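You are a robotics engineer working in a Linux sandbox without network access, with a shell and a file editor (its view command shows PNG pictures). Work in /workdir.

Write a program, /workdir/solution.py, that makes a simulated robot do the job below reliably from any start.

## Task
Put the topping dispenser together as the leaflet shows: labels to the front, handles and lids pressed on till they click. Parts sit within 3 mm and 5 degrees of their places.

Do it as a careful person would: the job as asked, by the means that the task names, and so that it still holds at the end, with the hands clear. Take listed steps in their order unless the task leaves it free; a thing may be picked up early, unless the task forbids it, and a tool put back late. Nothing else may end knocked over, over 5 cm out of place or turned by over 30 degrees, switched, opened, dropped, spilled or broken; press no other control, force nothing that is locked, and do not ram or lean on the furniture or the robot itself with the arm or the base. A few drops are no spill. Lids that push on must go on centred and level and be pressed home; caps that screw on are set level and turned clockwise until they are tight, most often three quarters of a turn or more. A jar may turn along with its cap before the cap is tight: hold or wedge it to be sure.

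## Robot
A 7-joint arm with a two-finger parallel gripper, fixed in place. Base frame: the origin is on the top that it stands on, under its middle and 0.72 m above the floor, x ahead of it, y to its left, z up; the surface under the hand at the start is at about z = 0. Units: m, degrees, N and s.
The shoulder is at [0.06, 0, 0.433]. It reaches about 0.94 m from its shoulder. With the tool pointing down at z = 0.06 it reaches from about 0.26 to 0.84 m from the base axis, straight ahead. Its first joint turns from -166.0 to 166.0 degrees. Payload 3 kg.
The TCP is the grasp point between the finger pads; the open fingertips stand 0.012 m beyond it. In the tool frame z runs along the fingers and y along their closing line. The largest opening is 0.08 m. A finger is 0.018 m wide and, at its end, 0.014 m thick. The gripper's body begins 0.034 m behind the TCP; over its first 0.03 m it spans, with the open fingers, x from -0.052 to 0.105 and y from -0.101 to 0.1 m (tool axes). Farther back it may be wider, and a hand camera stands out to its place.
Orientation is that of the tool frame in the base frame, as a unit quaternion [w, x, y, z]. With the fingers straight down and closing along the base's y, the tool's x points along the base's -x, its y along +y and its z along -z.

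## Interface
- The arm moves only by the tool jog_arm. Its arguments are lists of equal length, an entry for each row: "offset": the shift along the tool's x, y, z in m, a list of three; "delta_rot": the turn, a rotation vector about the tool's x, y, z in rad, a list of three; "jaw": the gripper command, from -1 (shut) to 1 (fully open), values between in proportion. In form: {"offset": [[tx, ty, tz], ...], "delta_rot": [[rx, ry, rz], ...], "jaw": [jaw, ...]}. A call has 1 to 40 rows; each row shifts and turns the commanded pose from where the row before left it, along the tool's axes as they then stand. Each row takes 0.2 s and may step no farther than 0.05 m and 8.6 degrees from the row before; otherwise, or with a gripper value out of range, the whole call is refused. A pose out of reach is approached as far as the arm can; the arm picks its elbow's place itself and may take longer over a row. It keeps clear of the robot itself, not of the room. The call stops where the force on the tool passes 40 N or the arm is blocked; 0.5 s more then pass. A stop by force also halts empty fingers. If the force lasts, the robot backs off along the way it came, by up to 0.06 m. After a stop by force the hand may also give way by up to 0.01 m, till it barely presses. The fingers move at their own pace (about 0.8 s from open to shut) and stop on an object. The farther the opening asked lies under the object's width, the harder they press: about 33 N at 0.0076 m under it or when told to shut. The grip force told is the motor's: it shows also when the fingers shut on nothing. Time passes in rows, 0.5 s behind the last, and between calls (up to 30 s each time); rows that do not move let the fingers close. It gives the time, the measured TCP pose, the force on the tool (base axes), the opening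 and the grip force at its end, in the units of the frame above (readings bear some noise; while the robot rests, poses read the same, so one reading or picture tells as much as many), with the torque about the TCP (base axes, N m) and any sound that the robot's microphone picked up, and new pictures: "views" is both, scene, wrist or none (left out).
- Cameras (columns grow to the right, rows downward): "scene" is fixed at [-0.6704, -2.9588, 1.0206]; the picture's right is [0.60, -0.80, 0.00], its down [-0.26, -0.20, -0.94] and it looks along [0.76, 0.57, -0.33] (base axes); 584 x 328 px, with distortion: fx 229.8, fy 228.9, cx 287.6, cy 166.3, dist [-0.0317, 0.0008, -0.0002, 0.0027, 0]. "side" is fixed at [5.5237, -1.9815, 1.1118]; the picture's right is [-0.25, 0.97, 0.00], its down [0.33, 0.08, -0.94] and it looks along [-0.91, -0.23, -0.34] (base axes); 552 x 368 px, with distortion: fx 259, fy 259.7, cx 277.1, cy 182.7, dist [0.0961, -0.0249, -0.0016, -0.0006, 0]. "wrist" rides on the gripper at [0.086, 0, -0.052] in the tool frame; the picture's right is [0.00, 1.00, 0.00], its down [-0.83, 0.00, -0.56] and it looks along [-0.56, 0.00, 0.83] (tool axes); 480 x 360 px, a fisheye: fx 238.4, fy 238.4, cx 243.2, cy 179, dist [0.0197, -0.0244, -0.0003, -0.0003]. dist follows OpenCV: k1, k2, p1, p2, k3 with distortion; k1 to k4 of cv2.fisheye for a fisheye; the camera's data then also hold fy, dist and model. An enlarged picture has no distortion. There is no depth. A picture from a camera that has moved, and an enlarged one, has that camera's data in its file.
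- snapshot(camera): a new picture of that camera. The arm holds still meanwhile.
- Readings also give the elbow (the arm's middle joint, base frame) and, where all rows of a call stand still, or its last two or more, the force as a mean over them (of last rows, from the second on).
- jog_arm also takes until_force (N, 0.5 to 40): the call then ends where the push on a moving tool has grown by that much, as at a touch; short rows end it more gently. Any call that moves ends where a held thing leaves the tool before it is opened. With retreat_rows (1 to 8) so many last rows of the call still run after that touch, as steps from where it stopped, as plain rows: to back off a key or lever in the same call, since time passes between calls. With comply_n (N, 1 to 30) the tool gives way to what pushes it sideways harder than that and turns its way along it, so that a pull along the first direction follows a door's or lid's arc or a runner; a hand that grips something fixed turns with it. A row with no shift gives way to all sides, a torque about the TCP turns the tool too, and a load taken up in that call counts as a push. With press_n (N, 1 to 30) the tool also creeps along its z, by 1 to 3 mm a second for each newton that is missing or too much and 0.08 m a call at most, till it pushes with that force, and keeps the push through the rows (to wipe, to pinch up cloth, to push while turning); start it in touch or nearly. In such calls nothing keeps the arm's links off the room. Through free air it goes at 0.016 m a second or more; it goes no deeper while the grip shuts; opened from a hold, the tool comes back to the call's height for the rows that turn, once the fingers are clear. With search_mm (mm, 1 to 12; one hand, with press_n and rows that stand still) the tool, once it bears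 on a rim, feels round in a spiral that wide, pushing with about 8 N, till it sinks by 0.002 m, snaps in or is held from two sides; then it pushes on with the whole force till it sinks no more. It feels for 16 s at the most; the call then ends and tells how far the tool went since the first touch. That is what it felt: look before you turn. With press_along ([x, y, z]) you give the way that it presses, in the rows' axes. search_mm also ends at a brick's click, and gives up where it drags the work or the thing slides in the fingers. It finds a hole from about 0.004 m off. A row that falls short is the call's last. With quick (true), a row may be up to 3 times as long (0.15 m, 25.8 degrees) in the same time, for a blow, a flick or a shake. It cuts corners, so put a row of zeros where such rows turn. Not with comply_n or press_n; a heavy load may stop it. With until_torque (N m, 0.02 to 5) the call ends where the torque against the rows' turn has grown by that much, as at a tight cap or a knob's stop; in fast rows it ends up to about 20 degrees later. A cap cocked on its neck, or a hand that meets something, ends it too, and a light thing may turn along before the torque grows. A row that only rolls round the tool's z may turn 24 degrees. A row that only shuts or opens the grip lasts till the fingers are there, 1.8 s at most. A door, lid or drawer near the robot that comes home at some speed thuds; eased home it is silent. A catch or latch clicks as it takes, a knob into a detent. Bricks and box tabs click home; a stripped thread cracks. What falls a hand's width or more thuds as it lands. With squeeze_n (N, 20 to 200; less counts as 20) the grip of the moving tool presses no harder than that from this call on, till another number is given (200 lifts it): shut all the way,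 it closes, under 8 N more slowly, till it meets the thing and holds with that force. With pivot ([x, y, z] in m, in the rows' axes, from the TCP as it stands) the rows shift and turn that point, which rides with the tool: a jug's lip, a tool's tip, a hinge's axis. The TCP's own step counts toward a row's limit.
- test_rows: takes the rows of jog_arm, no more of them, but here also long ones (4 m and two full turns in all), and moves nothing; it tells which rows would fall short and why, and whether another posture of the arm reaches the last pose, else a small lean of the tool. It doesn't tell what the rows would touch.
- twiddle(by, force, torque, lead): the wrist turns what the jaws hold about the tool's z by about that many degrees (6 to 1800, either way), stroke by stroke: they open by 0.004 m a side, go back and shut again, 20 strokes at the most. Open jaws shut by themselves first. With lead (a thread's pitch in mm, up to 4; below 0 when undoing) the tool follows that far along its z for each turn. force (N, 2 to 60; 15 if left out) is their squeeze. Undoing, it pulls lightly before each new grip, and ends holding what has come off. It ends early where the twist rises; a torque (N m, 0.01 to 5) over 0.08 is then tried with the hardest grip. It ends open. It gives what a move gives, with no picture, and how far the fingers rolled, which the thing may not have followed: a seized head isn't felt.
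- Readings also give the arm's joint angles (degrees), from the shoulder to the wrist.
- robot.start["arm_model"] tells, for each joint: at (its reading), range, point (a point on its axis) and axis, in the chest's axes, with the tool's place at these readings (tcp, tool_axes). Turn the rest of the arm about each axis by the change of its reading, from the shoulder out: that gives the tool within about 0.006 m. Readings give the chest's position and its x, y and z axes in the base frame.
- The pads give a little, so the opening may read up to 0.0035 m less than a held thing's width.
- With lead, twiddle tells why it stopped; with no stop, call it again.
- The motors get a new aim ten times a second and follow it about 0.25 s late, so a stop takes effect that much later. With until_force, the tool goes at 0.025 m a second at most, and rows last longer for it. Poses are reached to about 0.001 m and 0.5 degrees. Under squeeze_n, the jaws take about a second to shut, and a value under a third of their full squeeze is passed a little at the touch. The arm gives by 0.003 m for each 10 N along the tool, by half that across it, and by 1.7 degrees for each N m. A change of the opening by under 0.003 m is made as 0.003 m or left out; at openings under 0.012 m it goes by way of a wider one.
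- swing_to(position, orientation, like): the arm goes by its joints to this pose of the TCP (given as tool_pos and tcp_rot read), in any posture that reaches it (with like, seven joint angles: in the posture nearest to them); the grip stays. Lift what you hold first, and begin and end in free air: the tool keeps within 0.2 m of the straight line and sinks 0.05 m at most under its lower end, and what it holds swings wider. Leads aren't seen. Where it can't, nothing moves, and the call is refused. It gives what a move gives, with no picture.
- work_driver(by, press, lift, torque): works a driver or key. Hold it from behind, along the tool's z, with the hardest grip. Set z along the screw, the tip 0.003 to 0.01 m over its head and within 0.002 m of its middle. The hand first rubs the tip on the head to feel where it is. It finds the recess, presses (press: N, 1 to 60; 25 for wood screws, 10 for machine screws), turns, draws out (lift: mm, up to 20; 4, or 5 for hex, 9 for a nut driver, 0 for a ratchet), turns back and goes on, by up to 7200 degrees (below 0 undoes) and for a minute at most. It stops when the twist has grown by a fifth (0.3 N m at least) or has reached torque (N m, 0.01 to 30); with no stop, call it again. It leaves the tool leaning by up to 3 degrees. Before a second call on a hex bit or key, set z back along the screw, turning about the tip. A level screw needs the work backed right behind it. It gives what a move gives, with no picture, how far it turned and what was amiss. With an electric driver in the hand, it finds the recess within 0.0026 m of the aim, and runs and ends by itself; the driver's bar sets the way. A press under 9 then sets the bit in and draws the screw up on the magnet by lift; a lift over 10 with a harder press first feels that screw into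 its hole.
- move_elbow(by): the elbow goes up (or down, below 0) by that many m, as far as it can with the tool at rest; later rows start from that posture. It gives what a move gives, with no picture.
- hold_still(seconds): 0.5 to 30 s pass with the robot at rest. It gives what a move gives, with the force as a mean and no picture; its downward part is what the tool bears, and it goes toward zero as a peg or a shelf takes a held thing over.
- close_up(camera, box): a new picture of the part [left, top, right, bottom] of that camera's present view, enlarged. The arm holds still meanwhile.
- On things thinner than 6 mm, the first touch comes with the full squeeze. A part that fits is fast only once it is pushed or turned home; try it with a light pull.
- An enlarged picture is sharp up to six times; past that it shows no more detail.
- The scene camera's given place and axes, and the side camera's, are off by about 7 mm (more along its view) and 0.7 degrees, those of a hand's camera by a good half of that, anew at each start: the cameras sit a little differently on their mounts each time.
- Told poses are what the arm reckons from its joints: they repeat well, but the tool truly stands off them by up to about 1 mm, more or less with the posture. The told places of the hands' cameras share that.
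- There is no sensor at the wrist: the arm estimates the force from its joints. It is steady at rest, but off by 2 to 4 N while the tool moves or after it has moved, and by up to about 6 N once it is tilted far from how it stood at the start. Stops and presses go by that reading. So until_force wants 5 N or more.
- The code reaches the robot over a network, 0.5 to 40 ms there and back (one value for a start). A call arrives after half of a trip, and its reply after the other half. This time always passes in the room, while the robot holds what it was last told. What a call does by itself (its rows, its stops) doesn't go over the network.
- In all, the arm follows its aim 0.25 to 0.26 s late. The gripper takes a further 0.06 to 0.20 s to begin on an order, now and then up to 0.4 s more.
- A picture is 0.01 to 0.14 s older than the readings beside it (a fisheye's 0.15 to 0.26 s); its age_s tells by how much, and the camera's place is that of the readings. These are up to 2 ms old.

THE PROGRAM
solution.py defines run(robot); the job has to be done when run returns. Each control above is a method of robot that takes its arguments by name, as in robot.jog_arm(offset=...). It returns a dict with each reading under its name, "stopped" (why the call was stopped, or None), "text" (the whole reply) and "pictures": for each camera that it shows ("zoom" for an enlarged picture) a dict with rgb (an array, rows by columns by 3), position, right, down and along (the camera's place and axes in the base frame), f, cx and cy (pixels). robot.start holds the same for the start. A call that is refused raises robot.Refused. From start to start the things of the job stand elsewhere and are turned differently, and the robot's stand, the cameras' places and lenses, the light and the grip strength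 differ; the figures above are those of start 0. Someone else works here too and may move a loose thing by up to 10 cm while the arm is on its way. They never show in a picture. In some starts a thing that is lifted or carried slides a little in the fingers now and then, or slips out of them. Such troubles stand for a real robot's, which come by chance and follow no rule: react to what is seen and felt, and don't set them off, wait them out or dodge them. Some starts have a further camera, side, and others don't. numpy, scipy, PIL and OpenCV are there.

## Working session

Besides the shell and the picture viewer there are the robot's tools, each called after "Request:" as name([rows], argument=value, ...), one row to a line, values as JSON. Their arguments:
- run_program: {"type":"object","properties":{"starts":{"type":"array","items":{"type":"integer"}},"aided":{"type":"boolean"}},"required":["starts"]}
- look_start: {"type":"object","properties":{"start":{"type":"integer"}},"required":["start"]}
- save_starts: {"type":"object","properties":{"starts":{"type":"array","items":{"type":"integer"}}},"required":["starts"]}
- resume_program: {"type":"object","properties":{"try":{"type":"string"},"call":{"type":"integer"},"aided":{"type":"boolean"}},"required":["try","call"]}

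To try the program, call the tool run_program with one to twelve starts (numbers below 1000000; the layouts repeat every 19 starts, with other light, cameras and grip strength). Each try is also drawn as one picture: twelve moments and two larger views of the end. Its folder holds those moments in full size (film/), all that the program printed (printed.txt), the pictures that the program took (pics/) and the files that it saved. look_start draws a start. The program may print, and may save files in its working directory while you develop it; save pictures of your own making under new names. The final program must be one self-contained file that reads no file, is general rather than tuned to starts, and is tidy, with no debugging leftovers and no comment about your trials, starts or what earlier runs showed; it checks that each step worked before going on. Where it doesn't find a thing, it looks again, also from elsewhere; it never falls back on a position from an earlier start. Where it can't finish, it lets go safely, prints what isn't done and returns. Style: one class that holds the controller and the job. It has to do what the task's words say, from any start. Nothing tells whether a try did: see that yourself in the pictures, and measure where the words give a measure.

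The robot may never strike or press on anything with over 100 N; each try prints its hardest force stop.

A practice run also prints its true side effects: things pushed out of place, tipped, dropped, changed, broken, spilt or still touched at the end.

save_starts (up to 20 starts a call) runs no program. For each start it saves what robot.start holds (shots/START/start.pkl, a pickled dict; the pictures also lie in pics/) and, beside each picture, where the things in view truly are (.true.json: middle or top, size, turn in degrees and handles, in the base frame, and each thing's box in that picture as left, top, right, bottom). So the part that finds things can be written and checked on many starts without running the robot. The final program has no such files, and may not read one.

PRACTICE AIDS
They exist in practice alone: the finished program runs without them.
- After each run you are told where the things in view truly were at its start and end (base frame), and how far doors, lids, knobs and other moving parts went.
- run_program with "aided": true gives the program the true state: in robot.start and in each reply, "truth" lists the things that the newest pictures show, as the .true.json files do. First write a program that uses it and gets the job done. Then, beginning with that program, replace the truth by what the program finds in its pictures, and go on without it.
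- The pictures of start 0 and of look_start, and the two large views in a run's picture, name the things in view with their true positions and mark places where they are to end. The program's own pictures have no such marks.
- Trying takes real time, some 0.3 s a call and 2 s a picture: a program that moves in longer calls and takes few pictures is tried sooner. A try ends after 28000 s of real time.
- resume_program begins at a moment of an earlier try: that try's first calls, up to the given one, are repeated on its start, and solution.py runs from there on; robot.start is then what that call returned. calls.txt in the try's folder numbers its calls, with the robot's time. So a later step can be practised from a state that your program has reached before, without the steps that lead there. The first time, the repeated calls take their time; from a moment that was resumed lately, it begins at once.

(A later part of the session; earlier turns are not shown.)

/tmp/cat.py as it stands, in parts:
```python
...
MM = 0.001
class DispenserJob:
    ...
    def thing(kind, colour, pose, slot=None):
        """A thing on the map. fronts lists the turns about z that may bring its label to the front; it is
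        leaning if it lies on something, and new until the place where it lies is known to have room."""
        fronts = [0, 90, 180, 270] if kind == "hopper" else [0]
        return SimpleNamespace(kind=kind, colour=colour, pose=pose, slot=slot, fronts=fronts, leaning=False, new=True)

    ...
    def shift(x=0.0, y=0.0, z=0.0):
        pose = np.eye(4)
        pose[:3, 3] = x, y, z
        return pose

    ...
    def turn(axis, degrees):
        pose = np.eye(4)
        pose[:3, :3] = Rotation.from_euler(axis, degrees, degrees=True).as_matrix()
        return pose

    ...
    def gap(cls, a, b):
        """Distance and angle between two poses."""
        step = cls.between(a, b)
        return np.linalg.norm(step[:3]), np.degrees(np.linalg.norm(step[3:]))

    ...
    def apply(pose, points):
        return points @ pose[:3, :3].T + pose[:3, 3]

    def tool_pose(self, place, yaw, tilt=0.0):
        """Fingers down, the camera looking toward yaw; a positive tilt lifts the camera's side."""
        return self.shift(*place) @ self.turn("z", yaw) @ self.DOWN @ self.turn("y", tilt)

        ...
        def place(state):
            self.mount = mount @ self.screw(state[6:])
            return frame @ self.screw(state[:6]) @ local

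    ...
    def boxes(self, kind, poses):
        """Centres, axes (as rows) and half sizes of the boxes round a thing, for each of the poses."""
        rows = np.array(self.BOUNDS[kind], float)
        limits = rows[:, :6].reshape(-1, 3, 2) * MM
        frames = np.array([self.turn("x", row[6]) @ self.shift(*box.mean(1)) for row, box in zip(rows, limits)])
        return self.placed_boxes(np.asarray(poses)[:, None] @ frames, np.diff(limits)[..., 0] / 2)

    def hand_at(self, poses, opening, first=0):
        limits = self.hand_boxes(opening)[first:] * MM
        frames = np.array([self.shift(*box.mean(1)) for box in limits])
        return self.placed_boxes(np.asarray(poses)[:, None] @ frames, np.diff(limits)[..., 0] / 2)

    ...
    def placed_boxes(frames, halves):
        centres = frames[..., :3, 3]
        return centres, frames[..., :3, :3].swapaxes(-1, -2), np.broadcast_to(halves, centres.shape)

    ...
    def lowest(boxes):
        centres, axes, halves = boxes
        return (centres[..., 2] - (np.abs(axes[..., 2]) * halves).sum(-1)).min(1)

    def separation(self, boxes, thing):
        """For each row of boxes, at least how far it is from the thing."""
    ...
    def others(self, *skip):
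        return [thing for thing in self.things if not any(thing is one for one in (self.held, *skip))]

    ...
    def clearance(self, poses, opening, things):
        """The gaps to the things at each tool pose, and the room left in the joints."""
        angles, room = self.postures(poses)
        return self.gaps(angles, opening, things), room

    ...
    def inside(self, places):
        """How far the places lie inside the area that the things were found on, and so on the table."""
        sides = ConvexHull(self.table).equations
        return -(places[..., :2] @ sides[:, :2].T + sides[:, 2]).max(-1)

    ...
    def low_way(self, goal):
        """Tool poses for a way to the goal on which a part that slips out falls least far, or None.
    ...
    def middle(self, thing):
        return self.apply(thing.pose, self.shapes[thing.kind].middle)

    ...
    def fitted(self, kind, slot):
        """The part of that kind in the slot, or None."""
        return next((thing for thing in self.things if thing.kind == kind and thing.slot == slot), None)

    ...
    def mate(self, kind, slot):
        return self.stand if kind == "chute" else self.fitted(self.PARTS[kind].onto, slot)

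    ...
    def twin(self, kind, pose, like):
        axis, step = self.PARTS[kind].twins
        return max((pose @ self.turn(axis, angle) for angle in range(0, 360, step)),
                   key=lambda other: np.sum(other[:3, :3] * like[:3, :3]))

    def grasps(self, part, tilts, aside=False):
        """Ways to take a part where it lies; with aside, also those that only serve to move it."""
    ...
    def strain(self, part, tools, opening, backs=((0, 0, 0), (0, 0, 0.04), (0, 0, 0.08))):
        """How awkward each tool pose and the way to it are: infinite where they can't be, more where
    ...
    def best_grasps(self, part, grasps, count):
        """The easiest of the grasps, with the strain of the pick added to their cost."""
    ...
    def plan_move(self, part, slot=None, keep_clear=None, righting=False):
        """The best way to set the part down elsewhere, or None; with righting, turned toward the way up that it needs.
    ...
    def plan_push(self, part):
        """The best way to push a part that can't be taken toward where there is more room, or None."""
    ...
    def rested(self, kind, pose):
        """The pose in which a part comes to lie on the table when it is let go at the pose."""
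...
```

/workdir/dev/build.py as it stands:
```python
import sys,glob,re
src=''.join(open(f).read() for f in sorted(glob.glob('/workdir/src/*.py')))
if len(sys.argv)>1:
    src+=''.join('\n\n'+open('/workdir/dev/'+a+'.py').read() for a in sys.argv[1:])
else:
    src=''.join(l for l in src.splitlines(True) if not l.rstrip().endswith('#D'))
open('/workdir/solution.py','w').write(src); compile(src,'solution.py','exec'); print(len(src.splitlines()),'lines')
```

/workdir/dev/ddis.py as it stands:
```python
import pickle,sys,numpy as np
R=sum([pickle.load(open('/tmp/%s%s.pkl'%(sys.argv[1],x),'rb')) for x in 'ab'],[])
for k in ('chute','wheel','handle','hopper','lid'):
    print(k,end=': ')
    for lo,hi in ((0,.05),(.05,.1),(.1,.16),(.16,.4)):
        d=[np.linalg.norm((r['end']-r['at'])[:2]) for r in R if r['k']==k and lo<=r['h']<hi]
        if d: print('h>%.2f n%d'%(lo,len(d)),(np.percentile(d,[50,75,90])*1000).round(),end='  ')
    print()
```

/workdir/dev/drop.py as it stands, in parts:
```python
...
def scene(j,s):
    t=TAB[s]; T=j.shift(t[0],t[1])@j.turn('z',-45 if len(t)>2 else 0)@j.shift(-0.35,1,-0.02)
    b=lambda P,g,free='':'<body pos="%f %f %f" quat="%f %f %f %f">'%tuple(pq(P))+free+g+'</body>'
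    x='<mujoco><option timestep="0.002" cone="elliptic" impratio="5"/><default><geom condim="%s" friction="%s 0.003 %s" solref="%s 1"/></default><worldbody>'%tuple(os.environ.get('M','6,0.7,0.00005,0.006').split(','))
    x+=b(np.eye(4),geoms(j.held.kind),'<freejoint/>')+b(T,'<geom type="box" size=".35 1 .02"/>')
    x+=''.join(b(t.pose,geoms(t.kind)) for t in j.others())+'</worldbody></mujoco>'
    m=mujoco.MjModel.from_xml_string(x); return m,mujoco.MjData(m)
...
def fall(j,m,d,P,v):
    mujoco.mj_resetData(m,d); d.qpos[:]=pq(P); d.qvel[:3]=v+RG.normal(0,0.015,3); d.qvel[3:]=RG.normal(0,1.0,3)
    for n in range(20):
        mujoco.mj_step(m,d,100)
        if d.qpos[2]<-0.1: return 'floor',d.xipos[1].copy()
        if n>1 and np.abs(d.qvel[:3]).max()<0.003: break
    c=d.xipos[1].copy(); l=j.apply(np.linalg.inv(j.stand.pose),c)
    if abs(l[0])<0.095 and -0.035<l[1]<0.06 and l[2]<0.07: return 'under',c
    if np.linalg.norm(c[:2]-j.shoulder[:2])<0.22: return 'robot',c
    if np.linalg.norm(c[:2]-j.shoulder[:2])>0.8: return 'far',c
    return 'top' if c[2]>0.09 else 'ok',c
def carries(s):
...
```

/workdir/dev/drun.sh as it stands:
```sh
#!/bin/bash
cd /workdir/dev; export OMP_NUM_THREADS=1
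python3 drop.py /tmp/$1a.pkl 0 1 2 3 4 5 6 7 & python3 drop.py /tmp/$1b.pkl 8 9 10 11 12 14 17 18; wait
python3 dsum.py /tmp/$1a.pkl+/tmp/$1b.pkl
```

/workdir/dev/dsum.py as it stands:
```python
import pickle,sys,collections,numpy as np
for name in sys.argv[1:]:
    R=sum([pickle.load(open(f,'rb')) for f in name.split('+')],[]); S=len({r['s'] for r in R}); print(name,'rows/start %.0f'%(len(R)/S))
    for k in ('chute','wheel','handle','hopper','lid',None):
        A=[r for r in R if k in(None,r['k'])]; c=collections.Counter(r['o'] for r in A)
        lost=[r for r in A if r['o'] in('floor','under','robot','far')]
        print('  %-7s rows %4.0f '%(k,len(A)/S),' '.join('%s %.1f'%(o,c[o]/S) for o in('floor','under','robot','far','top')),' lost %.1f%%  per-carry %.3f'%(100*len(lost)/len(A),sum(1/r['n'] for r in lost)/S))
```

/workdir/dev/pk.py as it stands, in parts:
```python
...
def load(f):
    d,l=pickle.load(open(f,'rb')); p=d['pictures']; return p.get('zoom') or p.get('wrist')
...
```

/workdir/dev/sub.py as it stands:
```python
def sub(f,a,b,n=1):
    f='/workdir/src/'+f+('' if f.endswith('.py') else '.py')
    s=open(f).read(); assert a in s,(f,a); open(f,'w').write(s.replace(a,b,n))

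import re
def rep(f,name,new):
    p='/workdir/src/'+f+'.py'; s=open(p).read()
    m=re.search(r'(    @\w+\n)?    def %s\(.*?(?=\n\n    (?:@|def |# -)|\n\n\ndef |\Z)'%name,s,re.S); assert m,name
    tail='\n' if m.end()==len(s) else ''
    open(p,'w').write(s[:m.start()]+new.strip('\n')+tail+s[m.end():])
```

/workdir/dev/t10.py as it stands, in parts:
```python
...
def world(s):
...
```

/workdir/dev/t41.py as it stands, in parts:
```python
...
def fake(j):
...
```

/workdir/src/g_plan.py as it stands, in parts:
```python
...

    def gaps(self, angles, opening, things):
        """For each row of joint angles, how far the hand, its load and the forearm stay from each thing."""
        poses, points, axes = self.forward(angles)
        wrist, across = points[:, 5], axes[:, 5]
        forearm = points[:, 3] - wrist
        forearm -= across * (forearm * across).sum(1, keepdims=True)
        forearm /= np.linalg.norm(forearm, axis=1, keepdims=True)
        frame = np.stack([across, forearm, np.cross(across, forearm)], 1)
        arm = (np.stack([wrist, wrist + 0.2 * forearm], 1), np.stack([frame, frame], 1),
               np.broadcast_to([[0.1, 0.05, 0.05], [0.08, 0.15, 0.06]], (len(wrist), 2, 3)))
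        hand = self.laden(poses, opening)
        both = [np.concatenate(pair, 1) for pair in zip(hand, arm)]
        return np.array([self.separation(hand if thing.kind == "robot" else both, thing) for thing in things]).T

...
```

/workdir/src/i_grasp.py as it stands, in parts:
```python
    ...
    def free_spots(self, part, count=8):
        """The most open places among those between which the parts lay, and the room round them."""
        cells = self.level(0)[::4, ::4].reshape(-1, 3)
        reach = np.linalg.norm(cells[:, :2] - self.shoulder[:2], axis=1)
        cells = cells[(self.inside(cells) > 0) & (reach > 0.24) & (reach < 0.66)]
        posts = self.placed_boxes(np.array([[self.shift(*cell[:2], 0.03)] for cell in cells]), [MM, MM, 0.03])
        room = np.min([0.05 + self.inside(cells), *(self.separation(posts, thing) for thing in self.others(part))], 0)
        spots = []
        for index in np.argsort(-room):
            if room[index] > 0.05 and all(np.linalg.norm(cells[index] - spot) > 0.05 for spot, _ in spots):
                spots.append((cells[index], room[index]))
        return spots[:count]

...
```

```bash
cd /workdir/dev; export OMP_NUM_THREADS=1; sed -i "s/solref=\"%s 1\"/solref=\"%s %s\"/; s/'6,0.7,0.00005,0.006'/'6,0.7,0.00005,0.008,0.35'/; s/RG.normal(0,1.0,3)/RG.normal(0,2.0,3)/" drop.py; ./drun.sh old | tail -7; python3 ddis.py old
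```

```text
/tmp/olda.pkl+/tmp/oldb.pkl rows/start 513
  chute   rows   71  floor 0.0 under 0.1 robot 2.5 far 0.0 top 15.2  lost 3.6%  per-carry 0.067
  wheel   rows   94  floor 0.9 under 1.3 robot 1.6 far 0.0 top 11.2  lost 4.1%  per-carry 0.103
  handle  rows  145  floor 4.3 under 1.3 robot 4.4 far 0.6 top 1.9  lost 7.3%  per-carry 0.267
  hopper  rows   99  floor 1.8 under 0.1 robot 7.1 far 0.1 top 9.2  lost 9.1%  per-carry 0.249
  lid     rows  103  floor 1.8 under 0.6 robot 2.1 far 0.2 top 9.8  lost 4.5%  per-carry 0.095
  None    rows  513  floor 8.8 under 3.3 robot 17.8 far 0.9 top 47.3  lost 6.0%  per-carry 0.781
chute: h>0.00 n312 [13. 57. 64.]  h>0.05 n220 [56. 64. 71.]  h>0.10 n598 [37. 59. 74.]  h>0.16 n7 [51. 61. 92.]  
wheel: h>0.00 n402 [15. 26. 41.]  h>0.05 n292 [37. 60. 86.]  h>0.10 n339 [ 65.  96. 110.]  h>0.16 n478 [ 54. 119. 155.]  
handle: h>0.00 n952 [16. 30. 41.]  h>0.05 n636 [32. 52. 77.]  h>0.10 n602 [ 58.  93. 186.]  h>0.16 n127 [ 93. 204. 469.]  
hopper: h>0.00 n535 [ 5. 13. 56.]  h>0.05 n290 [66. 79. 87.]  h>0.10 n242 [72. 85. 96.]  h>0.16 n520 [ 82. 145. 232.]  
lid: h>0.00 n594 [4. 6. 8.]  h>0.05 n135 [ 5.  9. 18.]  h>0.10 n174 [10. 27. 48.]  h>0.16 n746 [ 45. 125. 210.]  
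```

```bash
cd /workdir/dev; export OMP_NUM_THREADS=1; cp /tmp/g_new.py ../src/g_plan.py; python3 build.py dbg; ./drun.sh new | tail -8; cat t55.py; cat > dmap.py <<'E'
import pickle,sys,numpy as np,cv2
R=sum([pickle.load(open('/tmp/%s%s.pkl'%(sys.argv[1],x),'rb')) for x in 'ab'],[])
ims=[]
for s in sorted({r['s'] for r in R}):
    im=np.full((330,300,3),255,np.uint8); P=lambda p:(int((p[0]+0.1)/0.003),int((0.6-(0.2 if s in(0,1,6,12) else 0)-p[1])/0.003))
    A=[r for r in R if r['s']==s]; S=A[0]['stand']
    cv2.polylines(im,[np.array([P(p) for p in np.array([[-105,-40,0],[105,-40,0],[105,63,0],[-105,63,0]])*.001@S[:3,:3].T+S[:3,3]])],True,(0,0,0)); cv2.circle(im,P((0.06,0)),73,(255,0,255))
    for r in A: cv2.circle(im,P(r['at']),0,(170,170,170))
    for r in A:
        c={'floor':(0,0,255),'under':(0,160,0),'robot':(255,0,0),'far':(0,0,255)}.get(r['o'])
        if c: cv2.circle(im,P(r['at']),2,c,-1)
    cv2.putText(im,str(s),(5,15),0,0.5,(0,0,0)); ims.append(im)
ims+=[ims[0]*0]*(-len(ims)%6)
cv2.imwrite('/tmp/a.png',np.vstack([np.hstack(ims[i:i+6]) for i in range(0,len(ims),6)]))
E
python3 dmap.py new
```

```text
2206 lines
6 handle none
/tmp/newa.pkl+/tmp/newb.pkl rows/start 539
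  chute   rows   72  floor 0.6 under 0.0 robot 0.8 far 0.0 top 16.2  lost 1.8%  per-carry 0.034
  wheel   rows  103  floor 0.8 under 0.9 robot 0.6 far 0.0 top 14.0  lost 2.2%  per-carry 0.053
  handle  rows  149  floor 6.7 under 1.3 robot 2.9 far 0.4 top 5.5  lost 7.6%  per-carry 0.285
  hopper  rows  108  floor 1.1 under 0.0 robot 2.9 far 0.1 top 9.5  lost 3.8%  per-carry 0.112
  lid     rows  107  floor 1.1 under 0.5 robot 1.1 far 0.1 top 10.8  lost 2.6%  per-carry 0.052
  None    rows  539  floor 10.2 under 2.7 robot 8.2 far 0.6 top 56.0  lost 4.0%  per-carry 0.537
from t50 import *
tot=dict(ok=0,fail=0,pushed=0,stand=0)
for s in [int(a) for a in sys.argv[1:]] or D:
    for j,part,slot,dep,ds in cases(s,2):
        loc=(np.linalg.solve(j.stand.pose,j.shift(*j.middle(part)))[:2,3]*1000).round()
        if ds<-0.004 or dep[0]<-0.004 and dep[1]!='robot' or dep[0]<-0.03: tot['stand']+=1; continue
        if ds>0.05 and j.to_polar(j.shift(*j.middle(part))@j.DOWN)[0]>0.25: continue
        keep=list(j.things); pose=part.pose; out=[]
        for n in range(4):
            p=j.plan_move(part) or (j.plan_fit(part,slot) if j.ready(part) else None)
            if p: break
            t0=time.time(); L=[]; j.log=lambda *a:L.append("%d:%d:%.0f"%a[1:]); q=j.plan_push(part); j.log=lambda *a:0
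            if not q: break
            out.append('%s %.1fs'%((j.stand.pose[:3,:3].T@q.way*1000).round()[:2],time.time()-t0)); part.pose=j.shift(*q.way*0.9)@part.pose
        j.things=keep; part.pose=pose
        tot['fail' if not p else 'pushed' if out else 'ok']+=1
        if out or not p: print(s,'OK' if p else 'FAIL',part.kind,'up',part.pose[2,:3].round(1),'r %.2f'%j.to_polar(j.shift(*j.middle(part))@j.DOWN)[0],'loc',loc,'gap %.0f'%(ds*1000),'%s %.0f'%(dep[1],dep[0]*1000),out,"" if p else " ".join(L),"in %.2f"%j.inside(j.middle(part)),flush=True)
print(tot)
```

View /tmp/a.png

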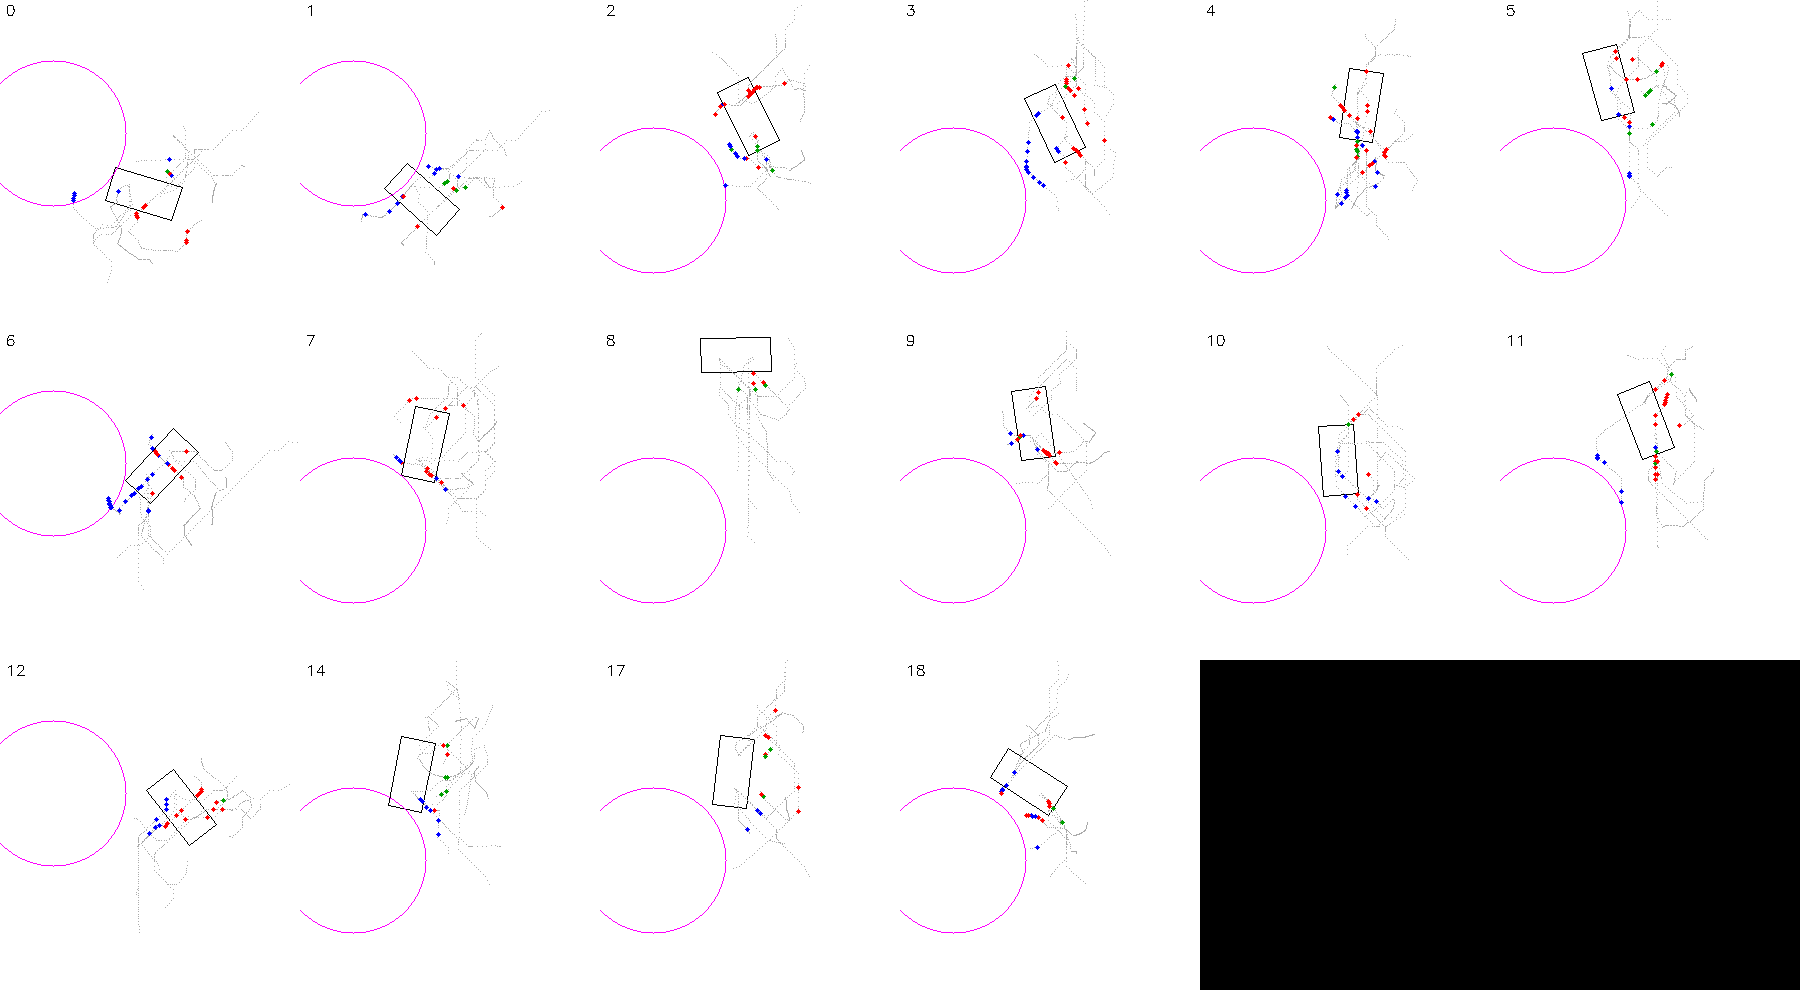

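```bash
cd /workdir/dev; export OMP_NUM_THREADS=1; python3 - <<'E'
from sub import *
rep('g_plan','spill','''
    def spill(self, places, falls):
        """The risk that a part that falls so far at each of the places is lost: it may
        bounce off something, and roll over the table's edge or up to the robot."""
        A,B,C,E,F,G,H = eval(__import__("os").environ["K"])
        posts = self.placed_boxes(np.array([[self.shift(*place, 0.05)] for place in places]), [MM, MM, 0.05])
        near = np.exp(-(np.min([self.separation(posts, thing) for thing in self.others()], 0) - 0.02).clip(0) / F)
        axes = self.stand.pose[:2, :2]
        ways = (places - self.stand.pose[:2, 3]) @ axes
        ways[:, 0] -= ways[:, 0].clip(-0.05, 0.05)
        ends = places + ways @ axes.T * (G * falls / (np.linalg.norm(ways, axis=1) + MM))[:, None]
        return (A * np.exp(-(self.inside(places) + 0.05).clip(0) / falls) + B * ((-0.05 - self.inside(ends)) / 0.15).clip(0, 1)
                + C * falls * ((0.27 - np.linalg.norm(ends - self.shoulder[:2], axis=1)) / 0.04).clip(0, 3) + E * near * falls + H * falls ** 2)
''')
E
python3 build.py dbg; for K in "0.2,1,1,4,0.02,1.3,0" "0.2,0.3,1,4,0.02,1.3,10" "0.2,0,1.5,8,0.02,1.0,10"; do echo K=$K; K=$K ./drun.sh v | tail -6; done
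```

```text
2209 lines
K=0.2,1,1,4,0.02,1.3,0
  chute   rows   74  floor 0.0 under 0.2 robot 1.9 far 0.0 top 15.2  lost 2.9%  per-carry 0.044
  wheel   rows  102  floor 1.0 under 0.8 robot 0.5 far 0.0 top 10.5  lost 2.2%  per-carry 0.051
  handle  rows  150  floor 4.0 under 1.8 robot 4.2 far 0.4 top 2.5  lost 6.9%  per-carry 0.233
  hopper  rows  115  floor 1.9 under 0.0 robot 2.6 far 0.1 top 9.4  lost 4.0%  per-carry 0.122
  lid     rows  110  floor 1.3 under 0.9 robot 0.6 far 0.1 top 9.9  lost 2.6%  per-carry 0.053
  None    rows  552  floor 8.2 under 3.7 robot 9.8 far 0.7 top 47.6  lost 4.1%  per-carry 0.503
K=0.2,0.3,1,4,0.02,1.3,10
  chute   rows   75  floor 0.2 under 0.2 robot 1.8 far 0.0 top 14.2  lost 2.9%  per-carry 0.049
  wheel   rows   99  floor 1.6 under 0.9 robot 0.8 far 0.0 top 10.4  lost 3.3%  per-carry 0.073
  handle  rows  151  floor 3.3 under 1.9 robot 4.1 far 0.2 top 0.9  lost 6.3%  per-carry 0.236
  hopper  rows  110  floor 1.8 under 0.0 robot 2.2 far 0.1 top 9.4  lost 3.8%  per-carry 0.118
  lid     rows  111  floor 1.2 under 0.4 robot 0.8 far 0.1 top 9.2  lost 2.2%  per-carry 0.048
  None    rows  546  floor 8.1 under 3.4 robot 9.7 far 0.4 top 44.2  lost 4.0%  per-carry 0.525
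K=0.2,0,1.5,8,0.02,1.0,10
Still running in the background as job /tmp/bash_jobs.1000/591f7ac939f3 (pid 5955).WARNING: Nan, Inf or huge value in QACC at DOF 1. The simulation is unstable. Time = 0.3800.
```

```bash
cat /tmp/bash_jobs.1000/591f7ac939f3/stdout | tail -8; cat /tmp/bash_jobs.1000/591f7ac939f3/rc; ps aux | grep drop.py | head -3
```

```text
  None    rows  546  floor 8.1 under 3.4 robot 9.7 far 0.4 top 44.2  lost 4.0%  per-carry 0.525
K=0.2,0,1.5,8,0.02,1.0,10
  chute   rows   75  floor 0.3 under 0.2 robot 1.8 far 0.0 top 14.2  lost 3.0%  per-carry 0.047
  wheel   rows  101  floor 3.1 under 0.9 robot 2.6 far 0.0 top 10.1  lost 6.5%  per-carry 0.140
  handle  rows  154  floor 3.1 under 1.4 robot 3.8 far 0.6 top 0.0  lost 5.8%  per-carry 0.203
  hopper  rows  111  floor 3.4 under 0.0 robot 2.6 far 0.2 top 9.2  lost 5.5%  per-carry 0.148
  lid     rows  110  floor 1.5 under 0.6 robot 1.1 far 0.0 top 8.8  lost 2.9%  per-carry 0.059
  None    rows  551  floor 11.4 under 3.1 robot 11.8 far 0.8 top 42.3  lost 4.9%  per-carry 0.597
0
agent     6001  0.0  0.0   4320  2624 ?        S    08:33   0:00 grep drop.py
```

```bash
cd /workdir/dev; export OMP_NUM_THREADS=1; python3 - <<'E'
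from sub import *
rep('g_plan','spill','''
    def spill(self, places, falls):
        """The risk that a part that falls so far at each of the places is lost: it may
        bounce off something, and roll over the table's edge or up to the robot."""
        axes = self.stand.pose[:2, :2]
        ways = (places - self.stand.pose[:2, 3]) @ axes
        ways[:, 0] -= ways[:, 0].clip(-0.05, 0.05)
        ends = places + ways @ axes.T * (1.3 * falls / (np.linalg.norm(ways, axis=1) + MM))[:, None]
        bounce = 5 * np.exp(1 - self.room_at(places, self.others()).clip(0.02) / 0.02)
        inward = ((0.27 - np.linalg.norm(ends - self.shoulder[:2], axis=1)) / 0.04).clip(0, 3)
        outward = ((-0.05 - self.inside(ends)) / 0.15).clip(0, 1)
        return falls * (bounce + inward) + outward + 0.2 * np.exp(-(self.inside(places) + 0.05).clip(0) / falls)
''')
sub('g_plan','''    def gaps(self, angles''','''    def room_at(self, places, things):
        """How far each of the places on the table is from the nearest of the things."""
        posts = self.placed_boxes(np.array([[self.shift(*place[:2], 0.03)] for place in places]), [MM, MM, 0.03])
        return np.min([self.separation(posts, thing) for thing in things], 0)

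    def gaps(self, angles''')
sub('i_grasp','''        posts = self.placed_boxes(np.array([[self.shift(*cell[:2], 0.03)] for cell in cells]), [MM, MM, 0.03])
        room = np.min([0.05 + self.inside(cells), *(self.separation(posts, thing) for thing in self.others(part))], 0)
''','''        room = np.minimum(0.05 + self.inside(cells), self.room_at(cells, self.others(part)))
''')
E
python3 build.py dbg; cat > drop2.py <<'E'
# is the dropped part recoverable by the planner?
from drop import *
R=[]; STEP=int(os.environ.get('STEP',8)); cnt=0
for s in [int(a) for a in sys.argv[2:]]:
    for j,p,goal in carries(s):
        w=j.low_way(goal)
        if w is None: continue
        m,d=scene(j,s); w=[j.tool,*w]; part=p.part; k=part.kind; home=part.pose
        for a,b in zip(w,w[1:]):
            P=b@j.grip; o,c=fall(j,m,d,P,(b-a)[:3,3]/0.2); cnt+=1
            E=j.shift(*d.qpos[:3]); E[:3,:3]=Rotation.from_quat(d.qpos[[4,5,6,3]]).as_matrix()
            R.append(dict(s=s,k=k,o=o,pose=E,things=[(t.kind,t.colour,t.pose,t.slot) for t in j.others()],table=list(j.table),colour=part.colour,slot=p.slot,h=P[2,3]))
pickle.dump(R,open(sys.argv[1],'wb'))
E
cat > drop3.py <<'E'
from drop import *
J={}
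def setup(r):
    if r['s'] not in J: J[r['s']]=world(r['s']); fake(J[r['s']])
    j=J[r['s']]; j.things=[j.thing(k,c,P,sl) for k,c,P,sl in r['things']]; j.stand=next(t for t in j.things if t.kind=='stand'); j.table=r['table']; j.failed=[]
    for t in j.things: t.new=False
    part=j.thing(r['k'],r['colour'],r['pose']); j.things.append(part)
    part.leaning=bool(j.gap(j.twin(part.kind,j.rested(part.kind,part.pose),part.pose) if part.kind in('wheel','handle') else j.rested(part.kind,part.pose),part.pose)[1]>8 or j.apply(part.pose,j.shapes[part.kind].corners)[:,2].min()>0.004)
    return j,part
def judge(r):
    j,part=setup(r)
    if r['o']=='floor': return 'floor'
    for sl in (0,1):
        if j.mate(part.kind,sl) and not j.fitted(part.kind,sl) and np.linalg.norm(j.goal(part.kind,sl)[:3,3]-part.pose[:3,3])<0.006: return 'in'
    if j.best_grasps(part,j.grasps(part,range(-20,41,10),True),1): return 'easy'
    for n in range(4):
        if j.plan_move(part): return 'pushed' if n else 'hard'
        q=j.plan_push(part)
        if not q: break
        part.pose=j.shift(*q.way*0.9)@part.pose
        if part.leaning: part.pose=j.rested(part.kind,part.pose); part.leaning=False
    return 'FAIL'
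if __name__=='__main__':
    R=pickle.load(open(sys.argv[1],'rb')); out=[]
    for i,r in enumerate(R):
        st=1 if r['o']=='floor' else 2 if r['o'] in('robot','under','far') else 4 if r['o']=='top' else 8
        if i%st==0: r['w']=st; r['j']=judge(r); out.append(r)
    pickle.dump(out,open(sys.argv[1]+'j','wb'))
E
cat > d3sum.py <<'E'
import pickle,collections,sys
R=sum([pickle.load(open('/tmp/r%s.pklj'%x,'rb')) for x in 'ab'],[]); T=sum(r['w'] for r in R)
for key in ('o','k'):
  for o in sorted({r[key] for r in R}):
    c=collections.Counter()
    for r in R:
        if r[key]==o: c[r['j']]+=100*r['w']/T
    print('%-7s'%o,' '.join('%s %.2f'%x for x in sorted(c.items())))
E
time ( (python3 drop2.py /tmp/ra.pkl 0 1 2 3 4 5 6 7; python3 drop3.py /tmp/ra.pkl) & (python3 drop2.py /tmp/rb.pkl 8 9 10 11 12 14 17 18;  python3 drop3.py /tmp/rb.pkl); wait); python3 d3sum.py
```

```text
2212 lines
Still running in the background as job /tmp/bash_jobs.1000/b5abceea197e (pid 6016).
```

```bash
cat /tmp/bash_jobs.1000/b5abceea197e/stdout /tmp/bash_jobs.1000/b5abceea197e/stderr | tail -20
```

```text
2212 lines
far     FAIL 0.16 easy 0.02 pushed 0.02
floor   floor 1.36
ok      FAIL 5.52 easy 77.31 hard 0.99 pushed 3.80
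robot   FAIL 0.75 easy 0.93 hard 0.11 pushed 0.09
top     FAIL 0.95 easy 6.06 hard 0.14 in 1.04
under   FAIL 0.77
chute   FAIL 1.45 easy 11.21 floor 0.01 hard 0.02 in 0.27 pushed 0.54
handle  FAIL 3.10 easy 23.12 floor 0.67 hard 0.34 pushed 0.61
hopper  FAIL 0.97 easy 18.15 floor 0.29 hard 0.18 in 0.23 pushed 0.84
lid     FAIL 0.81 easy 17.88 floor 0.24 hard 0.47 in 0.09 pushed 0.29
wheel   FAIL 1.81 easy 13.95 floor 0.15 hard 0.23 in 0.45 pushed 1.63

real	11m31.625s
user	20m21.756s
sys	1m1.138s
```

```bash
cd /workdir/dev; export OMP_NUM_THREADS=1; cat > d4.py <<'E'
from drop3 import *
R=sum([pickle.load(open('/tmp/r%s.pklj'%x,'rb')) for x in 'ab'],[])
F=[r for r in R if r['j']=='FAIL' and r['o'] in sys.argv[1].split(',')]
pickle.dump(F,open('/tmp/F.pkl','wb'))
for i,r in enumerate(F):
    j,part=setup(r); c=j.middle(part); loc=j.apply(np.linalg.inv(j.stand.pose),c)*1000
    b=j.boxes(part.kind,[part.pose]); near=sorted((j.separation(b,t)[0],t.kind+('' if t.slot is None else '*')) for t in j.others(part))[:2]
    ax=(np.linalg.inv(j.stand.pose)@part.pose)[:3,1 if part.kind in('wheel','handle') else 2]
    print(i,r['s'],part.kind[:3],'L' if part.leaning else '-','%d,%d,%d'%tuple(loc),'ax %.1f,%.1f,%.1f'%tuple(ax),'r%.2f'%np.linalg.norm((c-j.shoulder)[:2]),'in%.2f'%j.inside(c),' '.join('%s%.0f'%(k[:3]+k[-1]*(k[-1]=='*'),g*1000) for g,k in near))
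E
python3 d4.py ok
```

```text
0 0 whe - -38,-100,17 ax -0.9,-0.5,0.0 r0.35 in0.14 sta8 chu*76
1 0 lid L -59,-35,20 ax 0.0,0.0,1.0 r0.37 in0.15 sta-18 chu*43
2 1 chu - 74,-117,27 ax 0.5,-0.9,-0.0 r0.24 in0.11 sta7 lea27
3 1 chu L -73,-32,35 ax -0.3,0.9,0.0 r0.36 in0.11 sta-57 han64
4 1 whe - 59,-175,17 ax -0.3,0.9,0.0 r0.29 in0.08 lea8 hop65
5 2 chu L -125,-44,33 ax -0.7,-0.7,-0.0 r0.38 in0.06 sta-25 lea41
6 2 han L 46,-68,16 ax -0.0,0.5,-0.9 r0.29 in0.20 sta-1 chu*50
7 2 han - -77,-184,16 ax 1.0,-0.1,-0.0 r0.25 in0.04 lea-1 rob3
8 2 han - -129,-115,15 ax -0.4,0.9,-0.0 r0.33 in0.03 lea7 sta37
9 3 chu - 29,-110,27 ax -1.0,-0.1,0.0 r0.51 in0.06 han11 han11
10 3 chu - 56,176,27 ax 0.3,0.9,0.0 r0.25 in0.07 rob1 lea20
11 3 hop L 59,-93,31 ax -1.0,0.0,0.0 r0.50 in0.08 sta-1 whe10
12 3 han L 28,-54,24 ax 0.6,-0.8,0.0 r0.45 in0.11 sta-4 chu*35
13 4 chu - -36,-139,27 ax -0.9,-0.4,0.0 r0.39 in-0.00 lea-3 sta38
14 4 chu - -12,-104,31 ax -0.5,-0.8,0.4 r0.38 in0.04 sta-0 lea11
15 4 whe - 147,123,17 ax 1.0,0.3,0.0 r0.43 in0.06 han1 hop2
16 4 whe - -3,86,18 ax -1.0,0.1,0.0 r0.48 in0.08 han-12 sta-3
17 4 whe - 179,73,19 ax 0.5,-0.8,-0.0 r0.37 in0.12 han-7 hop-5
18 4 whe - 144,-12,17 ax 1.0,0.2,0.0 r0.31 in0.20 sta0 han44
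19 4 han - 128,-86,16 ax -0.8,0.7,0.0 r0.27 in0.14 sta23 chu*82
20 4 han - 53,-82,9 ax -0.0,0.0,-1.0 r0.33 in0.10 sta3 lea49
21 4 han - 106,-163,15 ax 0.9,0.5,0.0 r0.25 in0.06 rob25 lea43
22 4 han - 15,-122,9 ax 0.0,0.0,1.0 r0.35 in0.04 lea12 sta37
23 4 han - -33,-89,15 ax 0.7,0.7,-0.0 r0.40 in0.04 sta9 lea55
24 4 lid - 49,-95,15 ax 0.4,0.5,-0.8 r0.33 in0.08 sta15 lea16
25 5 chu - 8,103,27 ax 1.0,-0.1,0.0 r0.35 in0.03 sta7 lea11
26 5 whe - -139,-44,17 ax -0.1,-1.0,0.0 r0.35 in0.12 hop4 sta8
27 6 chu - -38,109,28 ax -1.0,-0.2,0.0 r0.43 in0.14 sta10 whe32
28 6 whe - 20,89,17 ax 1.0,0.1,0.0 r0.38 in0.15 sta-0 chu*67
29 6 han - -43,-83,9 ax 0.0,0.0,1.0 r0.30 in0.02 lea-3 sta4
30 6 han - -81,-81,9 ax 0.0,0.0,1.0 r0.33 in0.00 sta-0 lea5
31 7 whe - 38,87,17 ax 1.0,0.1,0.0 r0.35 in0.14 sta3 han8
32 7 han - 34,-105,9 ax 0.0,0.0,1.0 r0.26 in0.07 rob15 sta24
33 7 han L -96,23,23 ax -0.8,-0.6,-0.0 r0.43 in0.15 sta-30 chu*31
34 7 han - 93,-310,16 ax 0.9,0.4,0.0 r0.26 in-0.10 rob2 lea69
35 7 lid L -107,36,23 ax 0.5,0.6,-0.7 r0.44 in0.16 sta-26 chu*21
36 8 chu L 77,-35,36 ax 0.5,0.9,0.0 r0.58 in0.10 sta-54 lid31
37 8 han L -39,-37,24 ax -0.1,-1.0,-0.0 r0.52 in0.10 sta-15 chu*31
38 8 hop L -35,-66,50 ax 0.2,0.7,0.7 r0.50 in0.12 sta-32 chu*2
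39 8 lid L -89,-57,20 ax -0.0,-0.0,1.0 r0.48 in0.07 sta-18 lea24
40 9 whe - -127,81,17 ax 0.0,1.0,-0.0 r0.54 in0.08 sta2 hop18
41 9 han - 46,-81,16 ax 0.6,0.8,-0.0 r0.30 in0.09 sta1 lea7
42 9 han - 52,-82,9 ax -0.0,-0.0,-1.0 r0.30 in0.10 sta1 lea2
43 9 han L 52,-54,18 ax -0.0,0.0,-1.0 r0.32 in0.12 sta-7 lea28
44 9 han - 30,-78,15 ax -1.0,-0.0,-0.0 r0.32 in0.08 sta-2 lea7
45 9 han - -32,-84,16 ax -0.9,-0.5,0.0 r0.37 in0.03 lea-4 sta-1
46 9 han L -22,-53,17 ax -0.0,0.0,-1.0 r0.37 in0.06 sta-8 lea21
47 9 hop L 66,-100,54 ax 0.1,0.7,-0.7 r0.27 in0.09 lea-5 rob-1
48 9 lid - -153,-61,15 ax 0.3,-0.6,-0.8 r0.48 in-0.04 lea5 sta25
49 10 chu L -42,-98,40 ax -0.3,-0.9,0.1 r0.41 in0.09 sta-3 han-3
50 11 chu - 45,-95,28 ax 1.0,0.1,0.0 r0.55 in0.08 sta1 han14
51 11 chu L 61,-83,35 ax 0.9,0.1,0.4 r0.54 in0.10 sta-3 han25
52 11 hop - 26,125,27 ax 0.9,-0.4,0.0 r0.35 in0.07 sta19 rob49
53 11 hop L 108,173,38 ax 0.9,-0.2,0.3 r0.38 in-0.02 lea-3 sta81
54 11 hop - -43,121,27 ax 0.7,-0.7,0.0 r0.31 in0.13 sta5 chu*43
55 11 lid L 44,-49,20 ax -0.0,0.0,1.0 r0.50 in0.13 sta-18 chu*43
56 12 hop - 95,-91,32 ax 0.8,0.5,0.1 r0.42 in0.01 sta-1 lea36
57 17 hop - 137,-9,28 ax 0.0,1.0,0.0 r0.49 in0.06 sta4 chu*38
58 18 chu L 44,-110,29 ax -0.5,0.8,0.2 r0.22 in0.17 hop-5 sta-1
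59 18 chu - 122,-66,33 ax -0.8,-0.4,0.4 r0.30 in0.12 sta-1 hop18
60 18 whe - -49,86,17 ax -1.0,0.3,0.0 r0.40 in0.11 sta-5 chu*62
```

```bash
cd /workdir/dev; export OMP_NUM_THREADS=1; python3 d4.py ok,top,robot,under,far > /tmp/F.txt; wc -l /tmp/F.txt; cat > d5.py <<'E'
# upper bounds: can the shut fingertips be put on top of the part, and drag it some way out?
from drop3 import *
F=pickle.load(open('/tmp/F.pkl','rb'))
def tips(j,part):
    sh=j.shapes[part.kind]; c=j.middle(part); top=j.apply(part.pose,sh.corners)[:,2].max()
    axes=j.shift(*-j.stand.pose[:3,3])@j.stand.pose
    hands=axes@[j.tool_pose((0,0,0),y,t)@j.turn('x',r) for y in range(0,360,15) for t in range(-60,76,15) for r in(0,-20,20)]
    hands[:,:3,3]=np.c_[-0.012*hands[:,:2,2],-j.lowest([b[:,:6] for b in j.hand_at(hands,0)])]
    hands=j.shift(*c[:2],top)@hands
    things=[t for t in j.others(part) if t.slot is not None or t.kind not in j.PARTS]
    H=j.hand_at(hands,0); ok=(np.min([j.separation(H,t) for t in things],0)>0.002)&(j.lowest(H)>0.002)
    n1=ok.sum()
    if not n1: return 'nofit'
    g,room=j.clearance(hands[ok],0,things); ok2=(g.min(1)>0.002)&(room>3)
    if not ok2.any(): return 'fit%d noreach'%n1
    hs=hands[ok][ok2]; up=np.isfinite(j.strain(part,hs,0))
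    return 'fit%d reach%d up%d'%(n1,ok2.sum(),up.sum())
T=open('/tmp/F.txt').read().splitlines()
for i,r in enumerate(F):
    if i%2==int(sys.argv[1]):
        j,part=setup(r); print(i,r['o'],r['w'],T[i].split(' ',1)[1].split(' ax')[0],tips(j,part),flush=True)
E
python3 d5.py 0 > /tmp/x0 & python3 d5.py 1 > /tmp/x1; wait; sort -n /tmp/x0 /tmp/x1 > /tmp/x; awk '{c=($NF=="nofit"||$NF=="noreach"||$NF=="up0")?$NF:"yes"; s[$2" "c]+=$3} END{for(k in s)print k,s[k]}' /tmp/x | sort; grep -E "^[0-9]+ (top|ok)" /tmp/x | grep -E "top|nofit|noreach|up0"
```

```text
156 /tmp/F.txt
far noreach 10
far yes 4
ok nofit 160
ok noreach 24
ok up0 8
ok yes 296
robot nofit 14
robot noreach 6
robot up0 4
robot yes 42
top nofit 4
top yes 80
under nofit 68
4 ok 8 0 lid L -59,-35,20 nofit
6 ok 8 1 chu L -73,-32,35 nofit
8 top 4 1 whe L 46,4,143 fit471 reach296 up263
12 top 4 1 lid L -1,7,133 nofit
14 top 4 2 whe L -49,2,145 fit671 reach475 up449
18 ok 8 2 han L 46,-68,16 fit11 noreach
21 ok 8 2 han - -77,-184,16 nofit
40 top 4 4 whe L 1,32,124 fit198 reach168 up166
43 ok 8 4 han - 53,-82,9 nofit
45 ok 8 4 han - 15,-122,9 nofit
47 ok 8 4 han - -33,-89,15 nofit
50 ok 8 4 lid - 49,-95,15 fit2 noreach
56 top 4 5 whe L 48,-8,165 fit663 reach502 up481
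60 top 4 6 han L -30,46,114 fit108 reach107 up107
61 top 4 6 han L -54,-3,156 fit619 reach445 up425
62 top 4 6 han L -60,9,163 fit653 reach471 up456
63 ok 8 6 han - -43,-83,9 nofit
65 ok 8 6 han - -81,-81,9 nofit
78 ok 8 7 han - 34,-105,9 nofit
80 ok 8 7 han L -96,23,23 nofit
81 ok 8 7 han - 93,-310,16 nofit
82 ok 8 7 lid L -107,36,23 nofit
83 ok 8 8 chu L 77,-35,36 nofit
85 top 4 8 whe L -54,0,164 fit645 reach469 up460
87 top 4 8 whe L 46,0,164 fit675 reach500 up485
88 ok 8 8 han L -39,-37,24 nofit
90 ok 8 8 lid L -89,-57,20 fit2 noreach
92 top 4 9 whe L 49,-4,136 fit568 reach405 up381
95 ok 8 9 han - 46,-81,16 nofit
96 ok 8 9 han - 52,-82,9 nofit
98 ok 8 9 han L 52,-54,18 nofit
99 ok 8 9 han - 30,-78,15 nofit
100 ok 8 9 han - -32,-84,16 nofit
102 ok 8 9 han L -22,-53,17 nofit
108 top 4 10 whe L -50,-4,136 fit562 reach408 up375
109 top 4 10 whe L 51,-4,165 fit642 reach469 up450
113 top 4 11 whe L -52,-1,147 fit679 reach508 up482
118 ok 8 11 lid L 44,-49,20 fit9 reach2 up0
120 top 4 12 han L 1,-2,114 fit18 reach18 up16
121 top 4 12 han L 45,-5,156 fit619 reach414 up391
132 top 4 14 whe L 48,-8,164 fit656 reach480 up463
133 top 4 14 whe L 48,-3,164 fit654 reach470 up453
148 top 4 18 han L -63,51,114 fit219 reach192 up191
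149 top 4 18 han L -45,-2,156 fit566 reach387 up343
150 top 4 18 han L -56,9,157 fit553 reach375 up344
```

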